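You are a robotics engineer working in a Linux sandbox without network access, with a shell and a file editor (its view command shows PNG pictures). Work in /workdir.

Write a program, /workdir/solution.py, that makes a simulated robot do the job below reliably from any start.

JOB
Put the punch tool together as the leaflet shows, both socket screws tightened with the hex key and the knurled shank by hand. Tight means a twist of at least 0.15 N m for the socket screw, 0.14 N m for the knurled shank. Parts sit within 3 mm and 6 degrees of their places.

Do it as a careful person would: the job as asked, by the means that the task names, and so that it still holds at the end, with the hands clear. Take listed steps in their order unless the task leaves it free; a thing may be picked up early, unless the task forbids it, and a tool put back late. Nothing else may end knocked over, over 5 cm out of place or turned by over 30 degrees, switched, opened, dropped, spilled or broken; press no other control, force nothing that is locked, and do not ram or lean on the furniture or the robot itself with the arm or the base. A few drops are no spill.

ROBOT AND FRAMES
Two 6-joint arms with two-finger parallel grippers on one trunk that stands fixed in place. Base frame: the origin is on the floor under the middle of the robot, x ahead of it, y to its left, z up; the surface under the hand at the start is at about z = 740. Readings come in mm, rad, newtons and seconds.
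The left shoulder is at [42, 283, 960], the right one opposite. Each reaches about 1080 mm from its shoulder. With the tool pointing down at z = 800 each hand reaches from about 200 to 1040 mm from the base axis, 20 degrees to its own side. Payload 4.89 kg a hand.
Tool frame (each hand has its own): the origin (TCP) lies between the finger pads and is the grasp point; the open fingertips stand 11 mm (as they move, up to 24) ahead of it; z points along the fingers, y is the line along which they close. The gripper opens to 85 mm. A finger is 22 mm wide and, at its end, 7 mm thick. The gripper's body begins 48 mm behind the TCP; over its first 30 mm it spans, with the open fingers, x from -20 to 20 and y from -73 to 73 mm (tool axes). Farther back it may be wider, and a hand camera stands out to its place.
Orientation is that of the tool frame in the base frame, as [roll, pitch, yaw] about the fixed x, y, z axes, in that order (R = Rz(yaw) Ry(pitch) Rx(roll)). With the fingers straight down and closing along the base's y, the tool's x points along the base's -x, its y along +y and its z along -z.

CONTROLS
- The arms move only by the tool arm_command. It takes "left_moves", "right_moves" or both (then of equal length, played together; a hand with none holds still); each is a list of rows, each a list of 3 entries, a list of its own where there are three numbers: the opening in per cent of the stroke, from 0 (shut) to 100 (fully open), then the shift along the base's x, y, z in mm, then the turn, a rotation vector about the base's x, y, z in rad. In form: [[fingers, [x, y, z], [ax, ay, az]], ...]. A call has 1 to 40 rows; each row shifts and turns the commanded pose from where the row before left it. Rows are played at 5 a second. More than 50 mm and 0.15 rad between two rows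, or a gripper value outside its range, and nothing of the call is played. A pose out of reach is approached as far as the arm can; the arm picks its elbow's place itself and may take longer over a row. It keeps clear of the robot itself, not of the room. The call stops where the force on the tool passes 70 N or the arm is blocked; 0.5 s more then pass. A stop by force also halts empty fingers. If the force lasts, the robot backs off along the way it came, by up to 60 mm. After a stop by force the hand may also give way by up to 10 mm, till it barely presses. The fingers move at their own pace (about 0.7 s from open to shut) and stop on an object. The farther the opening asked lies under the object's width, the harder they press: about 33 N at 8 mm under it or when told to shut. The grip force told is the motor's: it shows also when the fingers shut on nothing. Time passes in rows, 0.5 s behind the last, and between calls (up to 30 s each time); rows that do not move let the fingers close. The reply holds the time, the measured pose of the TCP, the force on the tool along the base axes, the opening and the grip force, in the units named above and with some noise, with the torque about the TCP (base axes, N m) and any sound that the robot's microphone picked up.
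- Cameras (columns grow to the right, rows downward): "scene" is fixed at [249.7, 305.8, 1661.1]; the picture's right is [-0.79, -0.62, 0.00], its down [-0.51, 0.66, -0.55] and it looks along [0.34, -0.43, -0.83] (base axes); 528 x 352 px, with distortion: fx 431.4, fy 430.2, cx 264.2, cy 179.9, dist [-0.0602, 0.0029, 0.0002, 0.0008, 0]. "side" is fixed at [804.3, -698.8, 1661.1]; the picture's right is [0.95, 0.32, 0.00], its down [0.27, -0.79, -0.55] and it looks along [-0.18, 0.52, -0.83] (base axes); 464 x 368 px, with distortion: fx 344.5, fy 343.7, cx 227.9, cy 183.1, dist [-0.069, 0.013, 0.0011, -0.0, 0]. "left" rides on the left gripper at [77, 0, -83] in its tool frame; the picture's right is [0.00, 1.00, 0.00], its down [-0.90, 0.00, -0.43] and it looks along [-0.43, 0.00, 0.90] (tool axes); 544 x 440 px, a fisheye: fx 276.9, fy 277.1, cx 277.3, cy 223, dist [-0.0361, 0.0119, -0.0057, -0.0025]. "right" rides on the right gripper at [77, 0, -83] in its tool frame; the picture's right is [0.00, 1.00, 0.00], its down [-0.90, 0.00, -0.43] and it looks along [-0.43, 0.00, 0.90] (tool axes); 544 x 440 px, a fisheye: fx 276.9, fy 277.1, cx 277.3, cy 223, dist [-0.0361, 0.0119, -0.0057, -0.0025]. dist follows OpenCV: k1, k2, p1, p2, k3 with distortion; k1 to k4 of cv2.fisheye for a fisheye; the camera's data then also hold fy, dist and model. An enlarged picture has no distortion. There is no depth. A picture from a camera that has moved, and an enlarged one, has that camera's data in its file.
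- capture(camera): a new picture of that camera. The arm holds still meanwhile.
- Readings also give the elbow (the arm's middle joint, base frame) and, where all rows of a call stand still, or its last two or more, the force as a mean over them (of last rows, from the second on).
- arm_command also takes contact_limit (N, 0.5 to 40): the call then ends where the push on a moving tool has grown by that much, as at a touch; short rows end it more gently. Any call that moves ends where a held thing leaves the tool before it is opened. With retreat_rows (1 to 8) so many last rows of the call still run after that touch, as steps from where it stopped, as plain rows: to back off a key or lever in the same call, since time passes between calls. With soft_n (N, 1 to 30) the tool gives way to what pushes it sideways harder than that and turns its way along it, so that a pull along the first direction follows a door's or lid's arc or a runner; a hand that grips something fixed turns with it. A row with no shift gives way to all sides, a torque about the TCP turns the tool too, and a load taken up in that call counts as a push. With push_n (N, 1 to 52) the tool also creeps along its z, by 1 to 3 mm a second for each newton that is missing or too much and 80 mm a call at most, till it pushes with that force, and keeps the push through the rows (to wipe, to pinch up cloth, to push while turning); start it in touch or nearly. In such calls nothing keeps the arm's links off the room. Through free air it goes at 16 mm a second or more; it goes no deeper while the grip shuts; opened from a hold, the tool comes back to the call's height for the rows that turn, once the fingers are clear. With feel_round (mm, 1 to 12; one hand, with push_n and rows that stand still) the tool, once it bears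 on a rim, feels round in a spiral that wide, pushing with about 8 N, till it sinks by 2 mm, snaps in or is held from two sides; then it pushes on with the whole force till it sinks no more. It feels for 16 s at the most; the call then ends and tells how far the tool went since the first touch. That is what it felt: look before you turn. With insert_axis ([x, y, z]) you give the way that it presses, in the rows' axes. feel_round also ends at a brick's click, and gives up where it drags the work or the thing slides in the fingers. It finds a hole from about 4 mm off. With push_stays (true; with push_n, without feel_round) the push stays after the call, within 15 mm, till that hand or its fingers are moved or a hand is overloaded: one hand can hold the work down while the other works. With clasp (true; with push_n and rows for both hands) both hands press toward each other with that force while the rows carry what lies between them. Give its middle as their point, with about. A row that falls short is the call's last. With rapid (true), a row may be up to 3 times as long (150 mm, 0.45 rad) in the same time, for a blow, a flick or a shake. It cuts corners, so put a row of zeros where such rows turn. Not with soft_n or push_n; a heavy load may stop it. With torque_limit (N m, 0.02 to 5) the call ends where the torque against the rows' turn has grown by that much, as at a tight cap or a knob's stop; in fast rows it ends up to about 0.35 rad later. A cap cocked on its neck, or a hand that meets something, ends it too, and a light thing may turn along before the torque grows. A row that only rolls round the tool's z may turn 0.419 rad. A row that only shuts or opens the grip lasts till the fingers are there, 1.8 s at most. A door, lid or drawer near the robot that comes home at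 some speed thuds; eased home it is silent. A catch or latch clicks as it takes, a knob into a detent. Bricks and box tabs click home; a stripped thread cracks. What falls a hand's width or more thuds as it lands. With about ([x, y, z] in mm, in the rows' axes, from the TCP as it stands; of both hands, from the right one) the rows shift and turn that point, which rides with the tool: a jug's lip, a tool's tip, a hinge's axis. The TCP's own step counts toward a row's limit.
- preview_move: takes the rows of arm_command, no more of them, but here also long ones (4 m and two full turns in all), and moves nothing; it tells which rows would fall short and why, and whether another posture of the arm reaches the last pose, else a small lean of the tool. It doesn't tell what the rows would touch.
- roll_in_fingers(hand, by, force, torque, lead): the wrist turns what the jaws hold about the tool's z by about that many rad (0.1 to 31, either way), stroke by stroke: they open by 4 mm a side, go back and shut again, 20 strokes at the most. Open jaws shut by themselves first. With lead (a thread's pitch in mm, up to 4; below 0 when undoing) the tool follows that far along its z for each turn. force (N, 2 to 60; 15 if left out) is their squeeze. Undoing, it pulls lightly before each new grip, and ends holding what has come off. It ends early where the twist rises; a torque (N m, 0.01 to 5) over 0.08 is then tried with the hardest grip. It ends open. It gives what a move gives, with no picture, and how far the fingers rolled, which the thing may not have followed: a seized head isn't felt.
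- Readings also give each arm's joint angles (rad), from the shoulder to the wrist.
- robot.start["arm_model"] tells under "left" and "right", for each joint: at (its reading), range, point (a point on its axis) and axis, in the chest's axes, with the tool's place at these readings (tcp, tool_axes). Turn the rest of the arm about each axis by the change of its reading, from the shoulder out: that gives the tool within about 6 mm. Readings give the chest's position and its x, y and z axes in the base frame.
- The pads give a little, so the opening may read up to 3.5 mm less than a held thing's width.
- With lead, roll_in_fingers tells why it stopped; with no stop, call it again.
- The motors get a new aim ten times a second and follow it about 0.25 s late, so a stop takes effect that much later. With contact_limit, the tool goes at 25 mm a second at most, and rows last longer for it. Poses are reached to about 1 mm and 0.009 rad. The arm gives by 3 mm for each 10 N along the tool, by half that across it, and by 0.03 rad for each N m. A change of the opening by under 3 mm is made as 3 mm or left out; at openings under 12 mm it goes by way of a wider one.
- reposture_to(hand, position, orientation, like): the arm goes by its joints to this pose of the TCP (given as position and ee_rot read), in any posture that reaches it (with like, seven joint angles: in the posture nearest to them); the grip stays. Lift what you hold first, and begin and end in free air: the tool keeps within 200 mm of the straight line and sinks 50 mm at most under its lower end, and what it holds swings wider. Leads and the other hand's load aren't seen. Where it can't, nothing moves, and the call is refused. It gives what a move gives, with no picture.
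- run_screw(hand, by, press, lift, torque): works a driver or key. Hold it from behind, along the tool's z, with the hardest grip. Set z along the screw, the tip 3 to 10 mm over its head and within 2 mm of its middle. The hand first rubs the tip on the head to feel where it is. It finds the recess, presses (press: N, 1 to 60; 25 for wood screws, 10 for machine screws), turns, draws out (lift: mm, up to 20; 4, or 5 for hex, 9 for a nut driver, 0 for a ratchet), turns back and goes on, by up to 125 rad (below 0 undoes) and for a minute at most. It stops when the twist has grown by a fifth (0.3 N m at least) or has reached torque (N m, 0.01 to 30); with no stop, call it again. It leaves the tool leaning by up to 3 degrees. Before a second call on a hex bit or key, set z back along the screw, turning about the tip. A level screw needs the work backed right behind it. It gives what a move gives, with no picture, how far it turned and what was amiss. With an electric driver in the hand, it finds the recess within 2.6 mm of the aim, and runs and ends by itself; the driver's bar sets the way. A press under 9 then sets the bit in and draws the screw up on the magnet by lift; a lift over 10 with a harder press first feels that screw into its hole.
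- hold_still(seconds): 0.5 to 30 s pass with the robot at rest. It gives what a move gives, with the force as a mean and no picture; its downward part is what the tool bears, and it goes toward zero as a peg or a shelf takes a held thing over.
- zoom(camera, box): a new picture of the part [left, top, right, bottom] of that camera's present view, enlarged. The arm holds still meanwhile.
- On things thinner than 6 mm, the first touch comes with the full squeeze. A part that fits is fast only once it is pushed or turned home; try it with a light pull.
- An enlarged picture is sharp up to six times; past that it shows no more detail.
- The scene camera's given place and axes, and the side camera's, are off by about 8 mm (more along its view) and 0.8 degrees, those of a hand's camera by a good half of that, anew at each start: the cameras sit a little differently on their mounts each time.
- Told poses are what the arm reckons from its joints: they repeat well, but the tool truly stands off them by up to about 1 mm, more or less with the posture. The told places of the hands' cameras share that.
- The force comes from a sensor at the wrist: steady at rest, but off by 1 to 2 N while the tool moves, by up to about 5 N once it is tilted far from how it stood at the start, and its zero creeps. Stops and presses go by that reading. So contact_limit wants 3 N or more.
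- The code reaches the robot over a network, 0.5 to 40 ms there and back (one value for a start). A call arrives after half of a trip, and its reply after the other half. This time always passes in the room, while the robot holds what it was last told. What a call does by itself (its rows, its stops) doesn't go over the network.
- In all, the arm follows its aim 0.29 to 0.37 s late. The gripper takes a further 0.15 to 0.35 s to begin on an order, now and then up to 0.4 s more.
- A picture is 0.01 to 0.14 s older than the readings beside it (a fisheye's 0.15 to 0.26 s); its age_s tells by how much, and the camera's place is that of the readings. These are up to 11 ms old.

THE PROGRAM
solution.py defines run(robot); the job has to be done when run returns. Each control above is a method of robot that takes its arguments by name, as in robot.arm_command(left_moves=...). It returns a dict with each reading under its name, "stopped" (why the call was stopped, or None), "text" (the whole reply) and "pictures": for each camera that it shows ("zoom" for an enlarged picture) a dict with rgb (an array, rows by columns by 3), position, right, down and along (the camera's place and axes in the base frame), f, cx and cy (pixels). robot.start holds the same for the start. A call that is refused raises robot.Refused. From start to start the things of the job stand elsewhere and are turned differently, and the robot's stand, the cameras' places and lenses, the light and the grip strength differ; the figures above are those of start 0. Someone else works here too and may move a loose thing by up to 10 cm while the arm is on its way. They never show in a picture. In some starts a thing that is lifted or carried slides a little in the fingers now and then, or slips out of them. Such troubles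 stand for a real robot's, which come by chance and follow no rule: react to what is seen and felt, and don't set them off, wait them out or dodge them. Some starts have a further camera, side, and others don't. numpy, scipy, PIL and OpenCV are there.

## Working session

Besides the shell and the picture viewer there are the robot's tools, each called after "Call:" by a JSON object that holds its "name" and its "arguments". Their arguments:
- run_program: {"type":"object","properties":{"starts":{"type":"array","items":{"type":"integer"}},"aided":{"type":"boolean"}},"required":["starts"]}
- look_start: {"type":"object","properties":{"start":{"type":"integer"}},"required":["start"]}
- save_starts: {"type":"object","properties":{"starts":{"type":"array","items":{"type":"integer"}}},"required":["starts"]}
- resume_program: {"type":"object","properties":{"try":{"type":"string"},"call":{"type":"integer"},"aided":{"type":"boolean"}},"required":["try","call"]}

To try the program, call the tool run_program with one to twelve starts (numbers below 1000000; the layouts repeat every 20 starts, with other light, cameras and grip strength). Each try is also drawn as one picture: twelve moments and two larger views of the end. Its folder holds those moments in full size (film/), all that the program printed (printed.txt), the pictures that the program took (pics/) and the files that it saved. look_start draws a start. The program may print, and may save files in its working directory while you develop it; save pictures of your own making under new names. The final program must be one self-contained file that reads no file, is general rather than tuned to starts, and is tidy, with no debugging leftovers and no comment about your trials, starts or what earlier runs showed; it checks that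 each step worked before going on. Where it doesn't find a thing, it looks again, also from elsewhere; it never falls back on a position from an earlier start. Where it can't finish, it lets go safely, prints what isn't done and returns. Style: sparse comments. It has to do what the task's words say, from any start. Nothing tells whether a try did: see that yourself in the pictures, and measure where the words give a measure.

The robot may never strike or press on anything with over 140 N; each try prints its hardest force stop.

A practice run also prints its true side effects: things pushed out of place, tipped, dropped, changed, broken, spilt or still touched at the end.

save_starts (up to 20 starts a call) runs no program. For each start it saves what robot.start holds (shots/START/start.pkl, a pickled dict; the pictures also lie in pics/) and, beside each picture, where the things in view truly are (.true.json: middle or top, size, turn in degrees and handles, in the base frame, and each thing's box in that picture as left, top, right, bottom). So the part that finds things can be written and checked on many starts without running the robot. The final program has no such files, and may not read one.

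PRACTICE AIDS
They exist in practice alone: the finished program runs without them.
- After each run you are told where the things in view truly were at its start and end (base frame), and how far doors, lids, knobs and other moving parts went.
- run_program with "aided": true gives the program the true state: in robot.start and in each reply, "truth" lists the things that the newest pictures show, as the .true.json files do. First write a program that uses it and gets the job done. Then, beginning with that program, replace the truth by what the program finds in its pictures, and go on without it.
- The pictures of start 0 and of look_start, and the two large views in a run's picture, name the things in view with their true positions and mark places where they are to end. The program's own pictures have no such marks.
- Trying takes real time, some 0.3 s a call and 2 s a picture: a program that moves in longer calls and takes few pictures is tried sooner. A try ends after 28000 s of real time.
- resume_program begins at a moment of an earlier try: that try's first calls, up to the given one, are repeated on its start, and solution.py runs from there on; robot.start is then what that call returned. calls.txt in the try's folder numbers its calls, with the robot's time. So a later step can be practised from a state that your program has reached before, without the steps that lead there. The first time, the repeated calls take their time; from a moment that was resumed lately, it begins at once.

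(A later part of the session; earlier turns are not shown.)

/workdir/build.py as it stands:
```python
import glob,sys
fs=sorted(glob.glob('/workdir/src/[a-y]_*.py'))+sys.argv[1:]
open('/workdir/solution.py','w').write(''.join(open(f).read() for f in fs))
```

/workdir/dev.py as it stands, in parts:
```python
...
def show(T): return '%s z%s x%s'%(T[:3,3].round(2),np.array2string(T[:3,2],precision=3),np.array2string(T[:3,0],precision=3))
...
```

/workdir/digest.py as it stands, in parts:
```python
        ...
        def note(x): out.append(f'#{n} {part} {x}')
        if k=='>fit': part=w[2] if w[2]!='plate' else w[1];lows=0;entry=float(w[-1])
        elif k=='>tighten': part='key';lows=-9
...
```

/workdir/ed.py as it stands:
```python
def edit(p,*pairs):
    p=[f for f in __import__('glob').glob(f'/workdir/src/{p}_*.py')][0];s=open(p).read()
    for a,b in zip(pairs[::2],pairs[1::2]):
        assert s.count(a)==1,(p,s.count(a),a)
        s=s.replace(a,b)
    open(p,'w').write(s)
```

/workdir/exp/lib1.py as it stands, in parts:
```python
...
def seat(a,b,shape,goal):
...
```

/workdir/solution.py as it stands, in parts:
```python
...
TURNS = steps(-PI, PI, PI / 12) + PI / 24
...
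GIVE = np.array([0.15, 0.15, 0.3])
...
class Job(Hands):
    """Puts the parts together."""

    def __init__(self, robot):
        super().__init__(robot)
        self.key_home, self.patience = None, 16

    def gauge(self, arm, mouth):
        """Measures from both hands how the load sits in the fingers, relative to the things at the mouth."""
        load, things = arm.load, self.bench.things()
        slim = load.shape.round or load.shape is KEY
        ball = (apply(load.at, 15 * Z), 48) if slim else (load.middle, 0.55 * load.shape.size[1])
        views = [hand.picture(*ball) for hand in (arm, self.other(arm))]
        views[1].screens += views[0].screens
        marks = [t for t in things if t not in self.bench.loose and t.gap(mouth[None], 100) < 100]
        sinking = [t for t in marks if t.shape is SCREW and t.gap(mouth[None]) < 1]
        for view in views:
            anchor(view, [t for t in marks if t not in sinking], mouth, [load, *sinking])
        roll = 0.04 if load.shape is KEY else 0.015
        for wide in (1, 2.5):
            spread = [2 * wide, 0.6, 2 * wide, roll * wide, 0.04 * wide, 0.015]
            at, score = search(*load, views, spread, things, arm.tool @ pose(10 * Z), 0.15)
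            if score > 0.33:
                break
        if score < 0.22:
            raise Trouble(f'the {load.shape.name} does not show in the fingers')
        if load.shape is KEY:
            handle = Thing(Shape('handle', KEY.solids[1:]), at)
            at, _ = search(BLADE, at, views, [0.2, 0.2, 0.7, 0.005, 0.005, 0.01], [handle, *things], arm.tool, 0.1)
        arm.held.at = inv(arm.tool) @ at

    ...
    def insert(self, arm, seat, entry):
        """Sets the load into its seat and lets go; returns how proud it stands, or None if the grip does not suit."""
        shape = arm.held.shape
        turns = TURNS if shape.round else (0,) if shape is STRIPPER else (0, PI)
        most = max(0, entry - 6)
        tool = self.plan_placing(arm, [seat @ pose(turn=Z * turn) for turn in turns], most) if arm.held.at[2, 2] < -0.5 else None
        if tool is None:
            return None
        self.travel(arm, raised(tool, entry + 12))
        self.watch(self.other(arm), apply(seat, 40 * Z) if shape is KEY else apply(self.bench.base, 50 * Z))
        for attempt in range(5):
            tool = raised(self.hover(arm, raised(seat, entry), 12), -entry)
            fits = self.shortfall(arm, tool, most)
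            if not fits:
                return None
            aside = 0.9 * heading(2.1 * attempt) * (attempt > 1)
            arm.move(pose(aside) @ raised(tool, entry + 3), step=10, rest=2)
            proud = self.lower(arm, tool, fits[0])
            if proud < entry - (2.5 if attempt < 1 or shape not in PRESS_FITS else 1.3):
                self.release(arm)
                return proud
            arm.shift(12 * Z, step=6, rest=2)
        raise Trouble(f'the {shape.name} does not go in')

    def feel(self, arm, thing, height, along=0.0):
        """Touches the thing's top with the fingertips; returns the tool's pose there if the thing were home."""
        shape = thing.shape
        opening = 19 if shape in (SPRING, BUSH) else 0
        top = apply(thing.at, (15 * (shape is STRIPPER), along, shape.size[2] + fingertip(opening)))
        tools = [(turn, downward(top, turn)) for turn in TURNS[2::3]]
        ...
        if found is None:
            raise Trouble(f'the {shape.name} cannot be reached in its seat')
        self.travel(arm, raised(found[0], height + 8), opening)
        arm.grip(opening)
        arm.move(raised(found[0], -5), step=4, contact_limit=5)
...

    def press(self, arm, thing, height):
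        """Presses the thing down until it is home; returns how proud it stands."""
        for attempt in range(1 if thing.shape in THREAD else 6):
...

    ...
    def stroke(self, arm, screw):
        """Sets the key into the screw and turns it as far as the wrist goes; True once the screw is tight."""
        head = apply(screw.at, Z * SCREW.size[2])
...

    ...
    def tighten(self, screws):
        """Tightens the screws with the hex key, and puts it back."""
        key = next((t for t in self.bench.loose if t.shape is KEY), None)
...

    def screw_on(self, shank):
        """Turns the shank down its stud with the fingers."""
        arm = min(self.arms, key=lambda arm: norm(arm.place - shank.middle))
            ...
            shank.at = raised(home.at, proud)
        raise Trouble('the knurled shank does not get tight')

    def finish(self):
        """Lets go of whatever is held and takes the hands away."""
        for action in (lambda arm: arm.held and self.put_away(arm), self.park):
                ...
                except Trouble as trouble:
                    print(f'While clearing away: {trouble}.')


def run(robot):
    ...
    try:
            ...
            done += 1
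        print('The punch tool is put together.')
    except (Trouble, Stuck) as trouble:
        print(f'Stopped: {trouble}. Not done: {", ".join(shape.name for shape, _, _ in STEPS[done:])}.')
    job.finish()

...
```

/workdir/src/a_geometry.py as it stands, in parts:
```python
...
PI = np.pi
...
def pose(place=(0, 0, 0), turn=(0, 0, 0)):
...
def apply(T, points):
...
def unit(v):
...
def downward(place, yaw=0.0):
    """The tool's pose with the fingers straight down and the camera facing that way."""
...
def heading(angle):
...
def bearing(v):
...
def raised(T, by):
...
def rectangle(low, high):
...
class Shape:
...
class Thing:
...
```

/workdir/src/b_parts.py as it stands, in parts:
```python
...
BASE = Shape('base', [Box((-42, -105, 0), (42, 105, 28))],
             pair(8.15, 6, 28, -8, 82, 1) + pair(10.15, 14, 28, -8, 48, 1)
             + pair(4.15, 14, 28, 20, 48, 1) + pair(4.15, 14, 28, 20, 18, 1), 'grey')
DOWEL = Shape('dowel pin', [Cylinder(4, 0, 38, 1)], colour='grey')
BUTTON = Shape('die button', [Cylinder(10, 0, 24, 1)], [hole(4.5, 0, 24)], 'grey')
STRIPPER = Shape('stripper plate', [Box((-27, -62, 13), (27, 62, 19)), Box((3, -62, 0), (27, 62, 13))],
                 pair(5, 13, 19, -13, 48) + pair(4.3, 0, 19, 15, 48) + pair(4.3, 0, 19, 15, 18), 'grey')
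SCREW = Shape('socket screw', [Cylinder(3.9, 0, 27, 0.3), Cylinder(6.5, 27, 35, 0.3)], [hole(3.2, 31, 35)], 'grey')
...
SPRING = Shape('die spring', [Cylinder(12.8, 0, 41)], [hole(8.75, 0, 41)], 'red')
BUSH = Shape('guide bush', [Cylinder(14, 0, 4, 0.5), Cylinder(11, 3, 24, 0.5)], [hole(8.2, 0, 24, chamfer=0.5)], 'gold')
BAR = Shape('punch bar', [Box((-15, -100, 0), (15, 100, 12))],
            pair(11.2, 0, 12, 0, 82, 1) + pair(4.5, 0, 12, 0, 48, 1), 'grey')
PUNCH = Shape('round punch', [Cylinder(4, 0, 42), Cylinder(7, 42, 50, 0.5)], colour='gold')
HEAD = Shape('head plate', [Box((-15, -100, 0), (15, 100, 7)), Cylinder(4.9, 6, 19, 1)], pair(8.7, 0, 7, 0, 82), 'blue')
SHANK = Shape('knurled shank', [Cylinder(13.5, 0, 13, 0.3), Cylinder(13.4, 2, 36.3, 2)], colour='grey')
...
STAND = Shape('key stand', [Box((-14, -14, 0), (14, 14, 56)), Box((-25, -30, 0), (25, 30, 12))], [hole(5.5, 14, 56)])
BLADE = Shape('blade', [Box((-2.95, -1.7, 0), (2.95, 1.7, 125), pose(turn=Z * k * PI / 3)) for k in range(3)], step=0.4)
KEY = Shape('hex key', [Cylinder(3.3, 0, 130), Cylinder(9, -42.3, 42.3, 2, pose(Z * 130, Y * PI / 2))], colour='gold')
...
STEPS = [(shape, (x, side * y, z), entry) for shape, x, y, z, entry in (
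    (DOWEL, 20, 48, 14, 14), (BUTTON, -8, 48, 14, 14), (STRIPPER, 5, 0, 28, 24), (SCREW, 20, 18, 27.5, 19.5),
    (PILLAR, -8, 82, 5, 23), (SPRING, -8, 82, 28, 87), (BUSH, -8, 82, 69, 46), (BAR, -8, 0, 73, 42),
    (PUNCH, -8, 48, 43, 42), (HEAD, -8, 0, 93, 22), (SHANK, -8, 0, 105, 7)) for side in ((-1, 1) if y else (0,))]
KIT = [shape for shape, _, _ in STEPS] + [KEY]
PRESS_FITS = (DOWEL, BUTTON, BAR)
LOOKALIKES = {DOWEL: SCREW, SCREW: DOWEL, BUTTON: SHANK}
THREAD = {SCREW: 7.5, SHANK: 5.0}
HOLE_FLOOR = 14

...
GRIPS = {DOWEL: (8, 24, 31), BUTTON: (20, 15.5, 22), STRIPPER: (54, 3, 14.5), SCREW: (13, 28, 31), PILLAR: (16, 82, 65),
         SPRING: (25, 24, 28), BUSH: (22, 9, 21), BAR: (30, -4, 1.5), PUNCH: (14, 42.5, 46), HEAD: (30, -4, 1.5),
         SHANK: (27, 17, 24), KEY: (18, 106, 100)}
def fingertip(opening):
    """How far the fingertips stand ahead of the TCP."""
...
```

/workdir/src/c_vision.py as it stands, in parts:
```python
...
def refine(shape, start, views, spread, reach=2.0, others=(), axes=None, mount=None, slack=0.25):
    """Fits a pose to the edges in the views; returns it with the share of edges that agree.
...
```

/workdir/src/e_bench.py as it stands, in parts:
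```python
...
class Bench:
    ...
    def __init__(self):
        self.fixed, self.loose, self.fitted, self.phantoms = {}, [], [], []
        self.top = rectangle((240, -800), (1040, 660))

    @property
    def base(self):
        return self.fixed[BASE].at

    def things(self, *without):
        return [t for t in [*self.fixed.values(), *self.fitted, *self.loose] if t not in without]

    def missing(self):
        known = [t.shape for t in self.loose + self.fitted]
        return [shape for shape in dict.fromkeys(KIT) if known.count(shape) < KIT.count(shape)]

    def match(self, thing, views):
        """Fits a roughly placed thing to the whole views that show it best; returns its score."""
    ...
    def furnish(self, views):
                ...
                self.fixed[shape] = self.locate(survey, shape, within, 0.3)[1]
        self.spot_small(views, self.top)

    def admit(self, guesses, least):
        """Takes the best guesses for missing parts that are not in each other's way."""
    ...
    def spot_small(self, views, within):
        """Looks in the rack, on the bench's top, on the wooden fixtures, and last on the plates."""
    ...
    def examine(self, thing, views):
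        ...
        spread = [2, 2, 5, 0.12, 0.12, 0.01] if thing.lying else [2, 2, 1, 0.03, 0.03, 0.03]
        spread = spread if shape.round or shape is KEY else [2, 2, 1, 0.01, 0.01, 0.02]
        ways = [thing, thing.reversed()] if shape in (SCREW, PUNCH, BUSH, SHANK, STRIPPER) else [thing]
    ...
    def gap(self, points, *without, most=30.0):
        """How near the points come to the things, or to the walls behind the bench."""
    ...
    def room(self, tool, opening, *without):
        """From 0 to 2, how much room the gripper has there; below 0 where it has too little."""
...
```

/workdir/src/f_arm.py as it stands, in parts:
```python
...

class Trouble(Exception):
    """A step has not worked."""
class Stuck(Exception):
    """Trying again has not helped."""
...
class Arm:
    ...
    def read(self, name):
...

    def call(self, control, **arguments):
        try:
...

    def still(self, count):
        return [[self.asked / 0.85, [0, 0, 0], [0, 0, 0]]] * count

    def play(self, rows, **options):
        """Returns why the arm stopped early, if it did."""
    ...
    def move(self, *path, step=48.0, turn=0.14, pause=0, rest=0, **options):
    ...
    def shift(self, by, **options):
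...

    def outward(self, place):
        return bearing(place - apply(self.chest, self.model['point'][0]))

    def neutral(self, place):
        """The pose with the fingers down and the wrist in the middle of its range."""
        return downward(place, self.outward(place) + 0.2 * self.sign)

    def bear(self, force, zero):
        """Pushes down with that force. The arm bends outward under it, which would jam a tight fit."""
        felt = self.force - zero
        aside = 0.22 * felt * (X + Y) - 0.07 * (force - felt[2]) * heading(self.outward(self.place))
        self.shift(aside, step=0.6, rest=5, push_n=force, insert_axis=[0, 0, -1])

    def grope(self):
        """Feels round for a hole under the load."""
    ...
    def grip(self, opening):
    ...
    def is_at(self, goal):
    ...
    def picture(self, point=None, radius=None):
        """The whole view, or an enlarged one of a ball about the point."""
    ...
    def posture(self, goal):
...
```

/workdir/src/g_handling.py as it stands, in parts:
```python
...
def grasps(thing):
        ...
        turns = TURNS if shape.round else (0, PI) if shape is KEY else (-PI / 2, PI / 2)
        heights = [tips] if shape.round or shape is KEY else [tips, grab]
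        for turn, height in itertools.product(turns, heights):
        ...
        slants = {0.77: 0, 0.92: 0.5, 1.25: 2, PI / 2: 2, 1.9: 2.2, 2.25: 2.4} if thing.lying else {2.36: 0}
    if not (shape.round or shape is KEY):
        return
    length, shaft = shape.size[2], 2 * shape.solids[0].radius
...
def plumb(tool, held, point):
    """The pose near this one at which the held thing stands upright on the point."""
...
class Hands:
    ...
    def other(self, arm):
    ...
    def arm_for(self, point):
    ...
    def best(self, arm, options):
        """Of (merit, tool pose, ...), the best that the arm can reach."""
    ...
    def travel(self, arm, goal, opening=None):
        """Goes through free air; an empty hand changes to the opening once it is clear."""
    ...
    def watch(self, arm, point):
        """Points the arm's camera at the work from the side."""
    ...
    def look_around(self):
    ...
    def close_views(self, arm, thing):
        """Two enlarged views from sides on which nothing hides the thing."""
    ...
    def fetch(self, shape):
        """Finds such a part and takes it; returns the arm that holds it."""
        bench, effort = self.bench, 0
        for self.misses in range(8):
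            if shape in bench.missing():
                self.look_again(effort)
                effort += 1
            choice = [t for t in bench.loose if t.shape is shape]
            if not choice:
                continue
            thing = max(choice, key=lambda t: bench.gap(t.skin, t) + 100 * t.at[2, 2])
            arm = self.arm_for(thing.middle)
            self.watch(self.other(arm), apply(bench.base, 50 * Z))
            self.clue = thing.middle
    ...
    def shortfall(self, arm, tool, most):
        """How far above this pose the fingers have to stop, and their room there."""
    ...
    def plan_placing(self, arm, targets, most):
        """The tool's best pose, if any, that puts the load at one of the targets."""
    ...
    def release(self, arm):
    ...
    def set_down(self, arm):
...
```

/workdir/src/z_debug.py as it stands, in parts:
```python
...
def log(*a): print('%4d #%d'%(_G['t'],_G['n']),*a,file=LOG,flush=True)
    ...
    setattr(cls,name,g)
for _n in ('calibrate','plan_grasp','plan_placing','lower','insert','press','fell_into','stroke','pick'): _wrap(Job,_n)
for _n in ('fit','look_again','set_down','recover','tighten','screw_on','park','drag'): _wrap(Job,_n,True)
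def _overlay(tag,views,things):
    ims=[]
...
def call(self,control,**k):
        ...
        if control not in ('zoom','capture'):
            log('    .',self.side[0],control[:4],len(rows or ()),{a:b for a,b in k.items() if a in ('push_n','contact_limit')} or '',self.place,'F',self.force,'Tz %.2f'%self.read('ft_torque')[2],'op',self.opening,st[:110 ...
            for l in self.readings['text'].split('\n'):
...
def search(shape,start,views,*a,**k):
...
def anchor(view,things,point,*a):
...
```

```bash
cd /workdir && cat > src/h_job.py <<'E'


# ---------------------------------------------------------------- the job

TIGHT = 0.3
SOCKET_DEPTH = 5.0
SEATED_HEAD = 55.0


def askew(hold):
    """Whether the key sits too badly in the fingers to be worked with."""
    return hold[2, 2] > -0.975 or hold[0, 3] < -14 or norm(apply(hold, 130 * Z) - 4 * Z) > 17


class Job(Hands):
    """Puts the parts together."""

    def __init__(self, robot):
        super().__init__(robot)
        self.patience = 16

    def gauge(self, arm, mouth):
        """Measures from both hands how the load sits in the fingers, relative to the things at the mouth."""
        load, things = arm.load, self.bench.things()
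        ball = (load.middle, 0.55 * load.shape.size[1]) if load.shape in PLATES else (apply(load.at, 15 * Z), 48)
        views = [hand.picture(*ball) for hand in (arm, self.other(arm))]
        views[1].screens += views[0].screens
        marks = [t for t in things if t not in self.bench.loose and t.gap(mouth[None], 100) < 100]
        sinking = [t for t in marks if t.shape is SCREW and t.gap(mouth[None]) < 1]
        for view in views:
            anchor(view, [t for t in marks if t not in sinking], mouth, [load, *sinking])
        roll = 0.04 if load.shape is KEY else 0.015
        for wide in (1, 2.5):
            spread = [2 * wide, 0.6, 2 * wide, roll * wide, 0.04 * wide, 0.015]
            at, score = search(*load, views, spread, things, arm.tool @ pose(10 * Z), 0.15)
            if score > 0.33:
                break
        if score < 0.22:
            raise Trouble(f'the {load.shape.name} does not show in the fingers')
        if load.shape is KEY:
            handle = Thing(Shape('handle', KEY.solids[1:]), at)
            at, _ = search(BLADE, at, views, [0.2, 0.2, 0.7, 0.005, 0.005, 0.01], [handle, *things], arm.tool, 0.1)
        arm.held.at = inv(arm.tool) @ at

    def hover(self, arm, target, height):
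        """Brings the load this high over the target and measures it there; returns the tool's pose at the target."""
        for _ in range(5):
            self.gauge(arm, target[:3, 3])
            tool = target @ inv(arm.held.at) if arm.held.shape in PLATES else plumb(arm.tool, arm.held, target[:3, 3])
            if arm.is_at(raised(tool, height)):
                return tool
            arm.move(raised(tool, height), step=10, rest=2)
        raise Trouble(f'the {arm.held.shape.name} cannot be lined up')

    @staticmethod
    def lower(arm, home, short, entry):
        """Lowers the tool until it is so far short of its home height; returns how far above that it stays."""
        zero, tight = arm.force, arm.held.shape in PRESS_FITS

        def left():
            return arm.place[2] - home - short

        for limit in (4, 8):
            if left() > 0.8:
                arm.shift(-Z * (left() + 1.5), step=4, contact_limit=limit)
        would_tip = arm.held.at[2, 2] > -0.95 and left() + short > entry - 1
        if left() > 0.8 and (tight or not would_tip):
            for force in (8, 14, 16):
                if left() > 0.8:
                    arm.bear(force, zero)
            if left() > 1.5 and not tight:
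                arm.grope()
            arm.ease(zero)
        return left() + short

    def insert(self, arm, seat, entry):
        """Sets the load into its seat and lets go; returns how proud it stands, or None if the grip does not suit."""
        shape, hold = arm.held
        turns = TURNS if shape.round else (0,) if shape is STRIPPER else (0, PI)
        most = max(0, entry - 6)
        tool = self.plan_placing(arm, [seat @ pose(turn=Z * turn) for turn in turns if hold[2, 2] < -0.5], most)
        if tool is None:
            return None
        mouth = raised(tool @ hold, entry)
        self.travel(arm, raised(tool, entry + 12))
        self.watch(self.other(arm), apply(seat, 40 * Z) if shape is KEY else self.bench.work)
        for attempt in range(12):
            tool = raised(self.hover(arm, mouth, 12), -entry)
            fits = self.shortfall(arm, tool, most)
            if not fits:
                return None
            aside = 0.65 * np.sqrt(max(0, attempt - 1)) * heading(2.4 * attempt)
            arm.move(pose(aside) @ raised(tool, entry + 3), step=10, rest=2)
            proud = self.lower(arm, tool[2, 3], fits[0], entry)
            if proud < entry - (1.3 if attempt and shape in PRESS_FITS else 2.5):
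                self.release(arm)
                return proud
            arm.shift(12 * Z, step=6, rest=2)
        raise Trouble(f'the {shape.name} does not go in')

    def feel(self, arm, thing, height, along=0.0):
        """Touches the thing's top with the fingertips; returns the tool's height there if the thing were home."""
        shape = thing.shape
        opening = 19 if shape in (SPRING, BUSH) else 0
        top = apply(thing.at, (15 * (shape is STRIPPER), along, shape.size[2] + fingertip(opening)))
        tools = {turn: downward(top, turn) for turn in TURNS[2::3]}
        found = self.best(arm, [(self.bench.room(raised(tool, 2), opening, thing) - 0.2 * abs(turn), tool)
                                for turn, tool in tools.items()])
        if found is None:
            raise Trouble(f'the {shape.name} cannot be reached in its seat')
        self.travel(arm, raised(found[0], height + 8), opening)
        arm.grip(opening)
        arm.move(raised(found[0], -5), step=4, contact_limit=5)
        return top[2]

    def press(self, arm, thing, proud):
        """Presses the thing down until it is home; returns how proud it stands."""
        light = thing.shape in (SCREW, PUNCH, SHANK)
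        places = (0, 50, -50, 0, 50, -50, 0) if thing.shape is BAR else [0] * (1 if light else 5)
        for attempt, along in enumerate(places):
            home = self.feel(arm, thing, max(proud, 0) + 5 * bool(attempt), along)
            zero = arm.force
            for force in (12, 18) if light else (20, 30, 38, 45, 52, 52, 52):
                if arm.place[2] - home > 0.8:
                    arm.bear(force, zero)
            if arm.place[2] - home > 1.2 and not light:
                arm.rock(60)
            proud = arm.place[2] - home
            arm.shift(Z * (12 + GIVE * (arm.force - zero)[2]), step=10)
            if proud < 1.2 and along == 0:
                break
        return proud

    def fell_into(self, arm, thing, entry):
        """Whether a part that slipped out has fallen into its seat."""
        if norm((self.clue - thing.middle)[:2]) > 40:
            return False
        views, others = self.close_views(arm, thing), self.bench.things()
        heights = np.arange(0, entry, 5) if thing.shape in PRESS_FITS else [0]
        spread = [0.4, 0.4, 2, 0.02, 0.02, 0.01]
        return any(refine(thing.shape, raised(thing.at, up), views, spread, 3, others)[1] > 0.36 for up in heights)

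    def put_away(self, arm):
        """Puts the key back into its stand, and then returns True, or else the load down on the bench."""
        if arm.held.shape is KEY and self.insert(arm, self.bench.key_home, STAND.size[2] - HOLE_FLOOR) is not None:
            self.bench.loose.append(Thing(KEY, self.bench.key_home))
            return True
        self.set_down(arm)
        return False

    def recover(self, mishap):
        """Frees both hands."""
        self.patience -= 1
        if self.patience < 0:
            raise Stuck(mishap)
        print(f'Trying again: {mishap}.')
        for arm in self.arms:
            if arm.held:
                self.put_away(arm)
            elif arm.asked == 0:
                self.clue = arm.place
                arm.grip(arm.gripped + 10)
                arm.shift(40 * Z, step=10, rest=10)

    def persist(self, attempt, times, failure):
        """Repeats the attempt, telling it of the mishap just before, until it returns True."""
        mishap = None
        for _ in range(times):
            try:
                if mishap:
                    self.recover(mishap)
                if attempt(mishap):
                    return
                mishap = None
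            except Trouble as trouble:
                mishap = trouble
        raise Stuck(failure)

    def settle(self, arm, thing, proud):
        """Brings a part that has entered its seat home; False if it has to be fetched anew."""
        if thing not in self.bench.fitted:
            self.bench.fitted.append(thing)
        if abs(proud) > 1.2 or thing.shape in PRESS_FITS:
            proud = self.press(arm, thing, proud)
        if abs(proud) < 2.8:
            return True
        self.bench.fitted.remove(thing)
        self.clue = thing.middle
        if proud > 0:
            self.bench.loose.append(Thing(thing.shape, raised(thing.at, proud)))
        return False

    def fit(self, thing, entry):
        """Fetches a part and puts it in this place."""
        def attempt(mishap):
            arm = self.arm_for(thing.middle)
            if thing in self.bench.fitted or isinstance(mishap, Dropped) and self.fell_into(arm, thing, entry):
                return self.settle(arm, thing, entry)
            arm = self.fetch(thing.shape)
            proud = self.insert(arm, thing.at, entry)
            if proud is None:
                self.set_down(arm)
                return False
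            return self.settle(arm, thing, proud)

        self.persist(attempt, 10, f'the {thing.shape.name} does not sit in its place')

    def stroke(self, arm, screw):
        """Sets the key into the screw and turns it as far as the wrist goes; True once the screw is tight."""
        head = apply(screw.at, Z * SCREW.size[2])
        seated = self.bench.base[2, 3] + SEATED_HEAD
        middle = arm.neutral(head)
        way = [plumb(pose(turn=Z * turn) @ middle, arm.held, head + 10 * Z) for turn in (0, 2.85)]
        if norm(arm.load.at[:2, 3] - head[:2]) > 20:
            self.travel(arm, way[0])
            self.watch(self.other(arm), self.bench.work)
        arm.move(*way, turn=0.28, rapid=True, rest=3)
        arm.move(raised(self.hover(arm, pose(head), 10), 1.5), step=5, rest=2)
        zero, tip = arm.twist, (arm.load.at[:3, 3] - arm.place).tolist()
        stopped = arm.play(arm.turning(-0.14, 40), push_n=4, torque_limit=TIGHT, about=tip)
        for _ in range(8 if stopped else 0):
            if arm.twist - zero < TIGHT:
                arm.play(arm.turning(-0.015, 2) + arm.still(2), push_n=6, about=tip)
        end, twist = arm.load.at[:3, 3], arm.twist - zero
        if stopped:
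            arm.play(arm.turning(0.06, 1), about=tip)
        arm.shift(Z * (head[2] + 8 - end[2]), step=5)
        if 3.5 < head[2] - end[2] < 8 and norm((end - head)[:2]) < 2.5:
            screw.at = raised(screw.at, max(end[2] + SOCKET_DEPTH, seated) - head[2])
        return twist > 0.8 * TIGHT and end[2] < seated - 1.5

    def tighten(self, screws):
        """Tightens the screws with the hex key, and puts it back."""
        loose = list(screws)

        def attempt(_):
            arm = next((arm for arm in self.arms if arm.held), None) or self.fetch(KEY)
            if not loose or askew(arm.held.at):
                return self.put_away(arm) and not loose
            if self.stroke(arm, loose[0]):
                loose.pop(0)
            return False

        if STAND not in self.bench.fixed:
            raise Stuck('the hex key was not found in its stand')
        self.persist(attempt, 60, 'the socket screws do not get tight')

    def screw_on(self, shank):
        """Turns the shank down its stud with the fingers."""
        arm = min(self.arms, key=lambda arm: norm(arm.place - shank.middle))
        width, tips, _ = GRIPS[SHANK]
        seated = Thing(SHANK, raised(shank.at, -SHANK_THREAD))

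        def attempt(_):
            tool = downward(apply(shank.at, Z * (tips + fingertip(width))))
            self.travel(arm, raised(tool, 30), width + 12)
            arm.move(tool, step=5, contact_limit=5)
            tight = any(arm.roll(TIGHT, SHANK_PITCH) for _ in range(3))
            self.release(arm)
            home = self.feel(arm, seated, SHANK_THREAD)
            proud = arm.place[2] - home
            arm.shift(30 * Z, step=10)
            shank.at = raised(seated.at, proud)
            return tight and abs(proud) < 2.5

        self.persist(attempt, 4, 'the knurled shank does not get tight')

    def finish(self):
        """Lets go of whatever is held and takes the hands away."""
        for action, arm in itertools.product((self.put_away, self.set_down, self.park), self.arms):
            try:
                if arm.held or action == self.park:
                    action(arm)
            except Trouble as trouble:
                print(f'While clearing away: {trouble}.')


def run(robot):
    job, done = Job(robot), 0
    try:
        job.look_around()
        for shape, place, entry in STEPS:
            thing = Thing(shape, job.bench.base @ pose(place))
            job.fit(thing, entry)
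            screws = [t for t in job.bench.fitted if t.shape is SCREW]
            if shape is SCREW and len(screws) == KIT.count(SCREW):
                job.tighten(screws)
            if shape is SHANK:
                job.screw_on(thing)
            done += 1
        print('The punch tool is put together.')
    except (Trouble, Stuck) as trouble:
        print(f'Stopped: {trouble}. Not done: {", ".join(shape.name for shape, _, _ in STEPS[done:])}.')
    job.finish()
E
python3 - <<'E'
from ed import edit
edit('b',"THREAD = {SCREW: 7.5, SHANK: 5.0}\n","SHANK_THREAD, SHANK_PITCH = 5.0, 1.5\n","PRESS_FITS = (DOWEL, BUTTON, BAR)\n","PLATES = (STRIPPER, BAR, HEAD)\nPRESS_FITS = (DOWEL, BUTTON, BAR)\n")
edit('f',
'''class Trouble(Exception):''','''GIVE = 0.3  # mm for each N along the tool


class Trouble(Exception):''',
'''    def call(self, control, **arguments):''','''    @property
    def twist(self):
        """The torque about the upright axis of the load, in N m."""
        return self.read('ft_torque')[2] + np.cross(self.place - self.load.at[:3, 3], self.force)[2] / 1000

    def call(self, control, **arguments):''',
'''    def still(self, count):
        return [[self.asked / 0.85, [0, 0, 0], [0, 0, 0]]] * count
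''','''    def turning(self, by, count):
        return [[self.asked / 0.85, [0, 0, 0], [0, 0, by]]] * count

    def still(self, count):
        return self.turning(0, count)
''',
'''    def grope(self):''','''    def rock(self, force):
        """Pushes down with about that force while circling a little."""
        low = raised(self.aim, -GIVE * (force - self.force[2]))
        self.move(*(pose(1.2 * heading(turn)) @ low for turn in np.arange(16) * PI / 4), low)

    def ease(self, zero):
        """Takes the push off the tool."""
        self.shift((self.force - zero) * GIVE * [0.25, 0.25, 1.3])

    def roll(self, torque, pitch):
        """Screws down what is between the fingers; True if that ends at the torque."""
        reply = self.call('roll_in_fingers', hand=self.side, by=12, force=20, torque=torque, lead=pitch)
        return 'torque' in (reply['stopped'] or '')

    def grope(self):''',
'''    def outward(self, place):
        return bearing(place - apply(self.chest, self.model['point'][0]))

    def neutral(self, place):
        """The pose with the fingers down and the wrist in the middle of its range."""
        return downward(place, self.outward(place) + 0.2 * self.sign)
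''','''    def outward(self, place):
        return (place - apply(self.chest, self.model['point'][0])) * (X + Y)

    def neutral(self, place):
        """The pose with the fingers down and the wrist in the middle of its range."""
        outward, aside = self.outward(place), (self.model['tcp'] - self.model['point'][0]) @ self.model['axis'][1]
        return downward(place, bearing(outward) + self.sign * abs(aside) / norm(outward))
''',
"heading(self.outward(self.place))","unit(self.outward(self.place))")
edit('e',
'''        self.top = rectangle((240, -800), (1040, 660))
''','''        self.top, self.key_turn = rectangle((240, -800), (1040, 660)), 0.0
''',
'''    def things(self, *without):''','''    @property
    def work(self):
        return apply(self.base, 50 * Z)

    @property
    def key_home(self):
        return pose(apply(self.fixed[STAND].at, Z * HOLE_FLOOR), Z * self.key_turn)

    def things(self, *without):''',
'''        self.spot_small(views, self.top)

''','''        self.key_turn = next((bearing(t.at[:3, 0]) for t in self.loose if t.shape is KEY), self.key_turn)
        self.spot_small(views, self.top)

''',
"spread = spread if shape.round or shape is KEY else [2, 2, 1, 0.01, 0.01, 0.02]","spread = [2, 2, 1, 0.01, 0.01, 0.02] if shape in PLATES else spread",
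'''    def match(self, thing, views):''','''    def first_choice(self, shape):
        """Of the loose parts of this shape one that is in the way on the base, else the easiest to take."""
        def merit(thing):
            on_base = (abs(apply(inv(self.base), thing.middle)) < BASE.high)[:2].all()
            return 500 * on_base + 100 * thing.at[2, 2] + self.gap(thing.skin, thing)

        return max((t for t in self.loose if t.shape is shape), key=merit, default=None)

    def match(self, thing, views):''')
edit('g',
'''            choice = [t for t in bench.loose if t.shape is shape]
            if not choice:
                continue
            thing = max(choice, key=lambda t: bench.gap(t.skin, t) + 100 * t.at[2, 2])
''','''            thing = bench.first_choice(shape)
            if thing is None:
                continue
''',
"self.watch(self.other(arm), apply(bench.base, 50 * Z))","self.watch(self.other(arm), bench.work)",
'''        for self.misses in range(8):
''','''        for attempt in range(10):
            self.misses = attempt
''',
"heights = [tips] if shape.round or shape is KEY else [tips, grab]","heights = [tips, grab] if shape in PLATES else [tips]",
"    if not (shape.round or shape is KEY):\n","    if shape in PLATES:\n")
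edit('z',"'plan_placing','lower','insert'","'plan_setting_down','insert'",
"def _overlay(","""_lower=Job.lower
def lower(arm,home,short,entry):
    r=_lower(arm,home,short,entry);log('lower',arm.side,show(arm.tool),'%.2f = %.2f'%(short,r));return r
Job.lower=staticmethod(lower)
def _overlay(""",
"if a in ('push_n','contact_limit')}","if a in ('push_n','contact_limit','feel_round')}",
"'op',self.opening,st[:110])","'op',self.opening,'q%.1f'%self.read('joint angles')[6],st[:110])")
E
sed -i "s/if k=='>fit': part=w\[2\] if w\[2\]!='plate' else w\[1\]/if k=='>fit': part=w[2] if w[2]!='plate' else w[1].strip('<')/" digest.py
python3 - <<'E'
from dev import *
class R: start=pickle.load(open('shots/0/start.pkl','rb'))
j=Job(R)
for a in j.arms:
    print([round(a.posture(a.neutral(np.array(p)))[6],3) for p in ((620,-100,900),(620,-200,900),(550,50,900),(450,300*a.sign,900),(750,0,900))])
E
grep -n "'torque'\|twist at the wrist\|rolled" -r runs/02[01]*/log.txt | cut -c1-260 | head -6
```

```text
[np.float64(-0.001), np.float64(-0.001), np.float64(-0.002), np.float64(-0.006), np.float64(-0.001)]
[np.float64(-0.002), np.float64(-0.002), np.float64(-0.001), np.float64(-0.006), np.float64(-0.001)]
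runs/020_start23/log.txt:864:1304 #607     TEXT fingers rolled: 12.008
runs/020_start23/log.txt:866:1343 #608     . r roll 0  [597.7 -99.7 882. ] F [0.8 0.3 0.3] Tz 0.02 op 40.7 the twist at the wrist rose to the torque asked for
runs/020_start23/log.txt:867:1343 #608     TEXT fingers rolled: 7.069
runs/021_start46/log.txt:847:1317 #595     TEXT fingers rolled: 12.008
runs/021_start46/log.txt:849:1355 #596     . r roll 0  [ 600.7 -151.3  881.3] F [0.3 0.5 0.2] Tz -0.02 op 40.8 the twist at the wrist rose to the torque asked for
runs/021_start46/log.txt:850:1355 #596     TEXT fingers rolled: 6.615
```

```bash
cd /workdir && python3 build.py src/z_debug.py && python3 -m pyflakes solution.py 2>&1 | head; python3 -c "
import ast;ast.parse(open('solution.py').read())"; awk 'length>120{print FILENAME": "FNR}' src/[a-y]_*.py
```

```text
python3.13: No module named pyflakes
src/c_vision.py: 124
src/e_bench.py: 53
src/e_bench.py: 101
src/e_bench.py: 108
```

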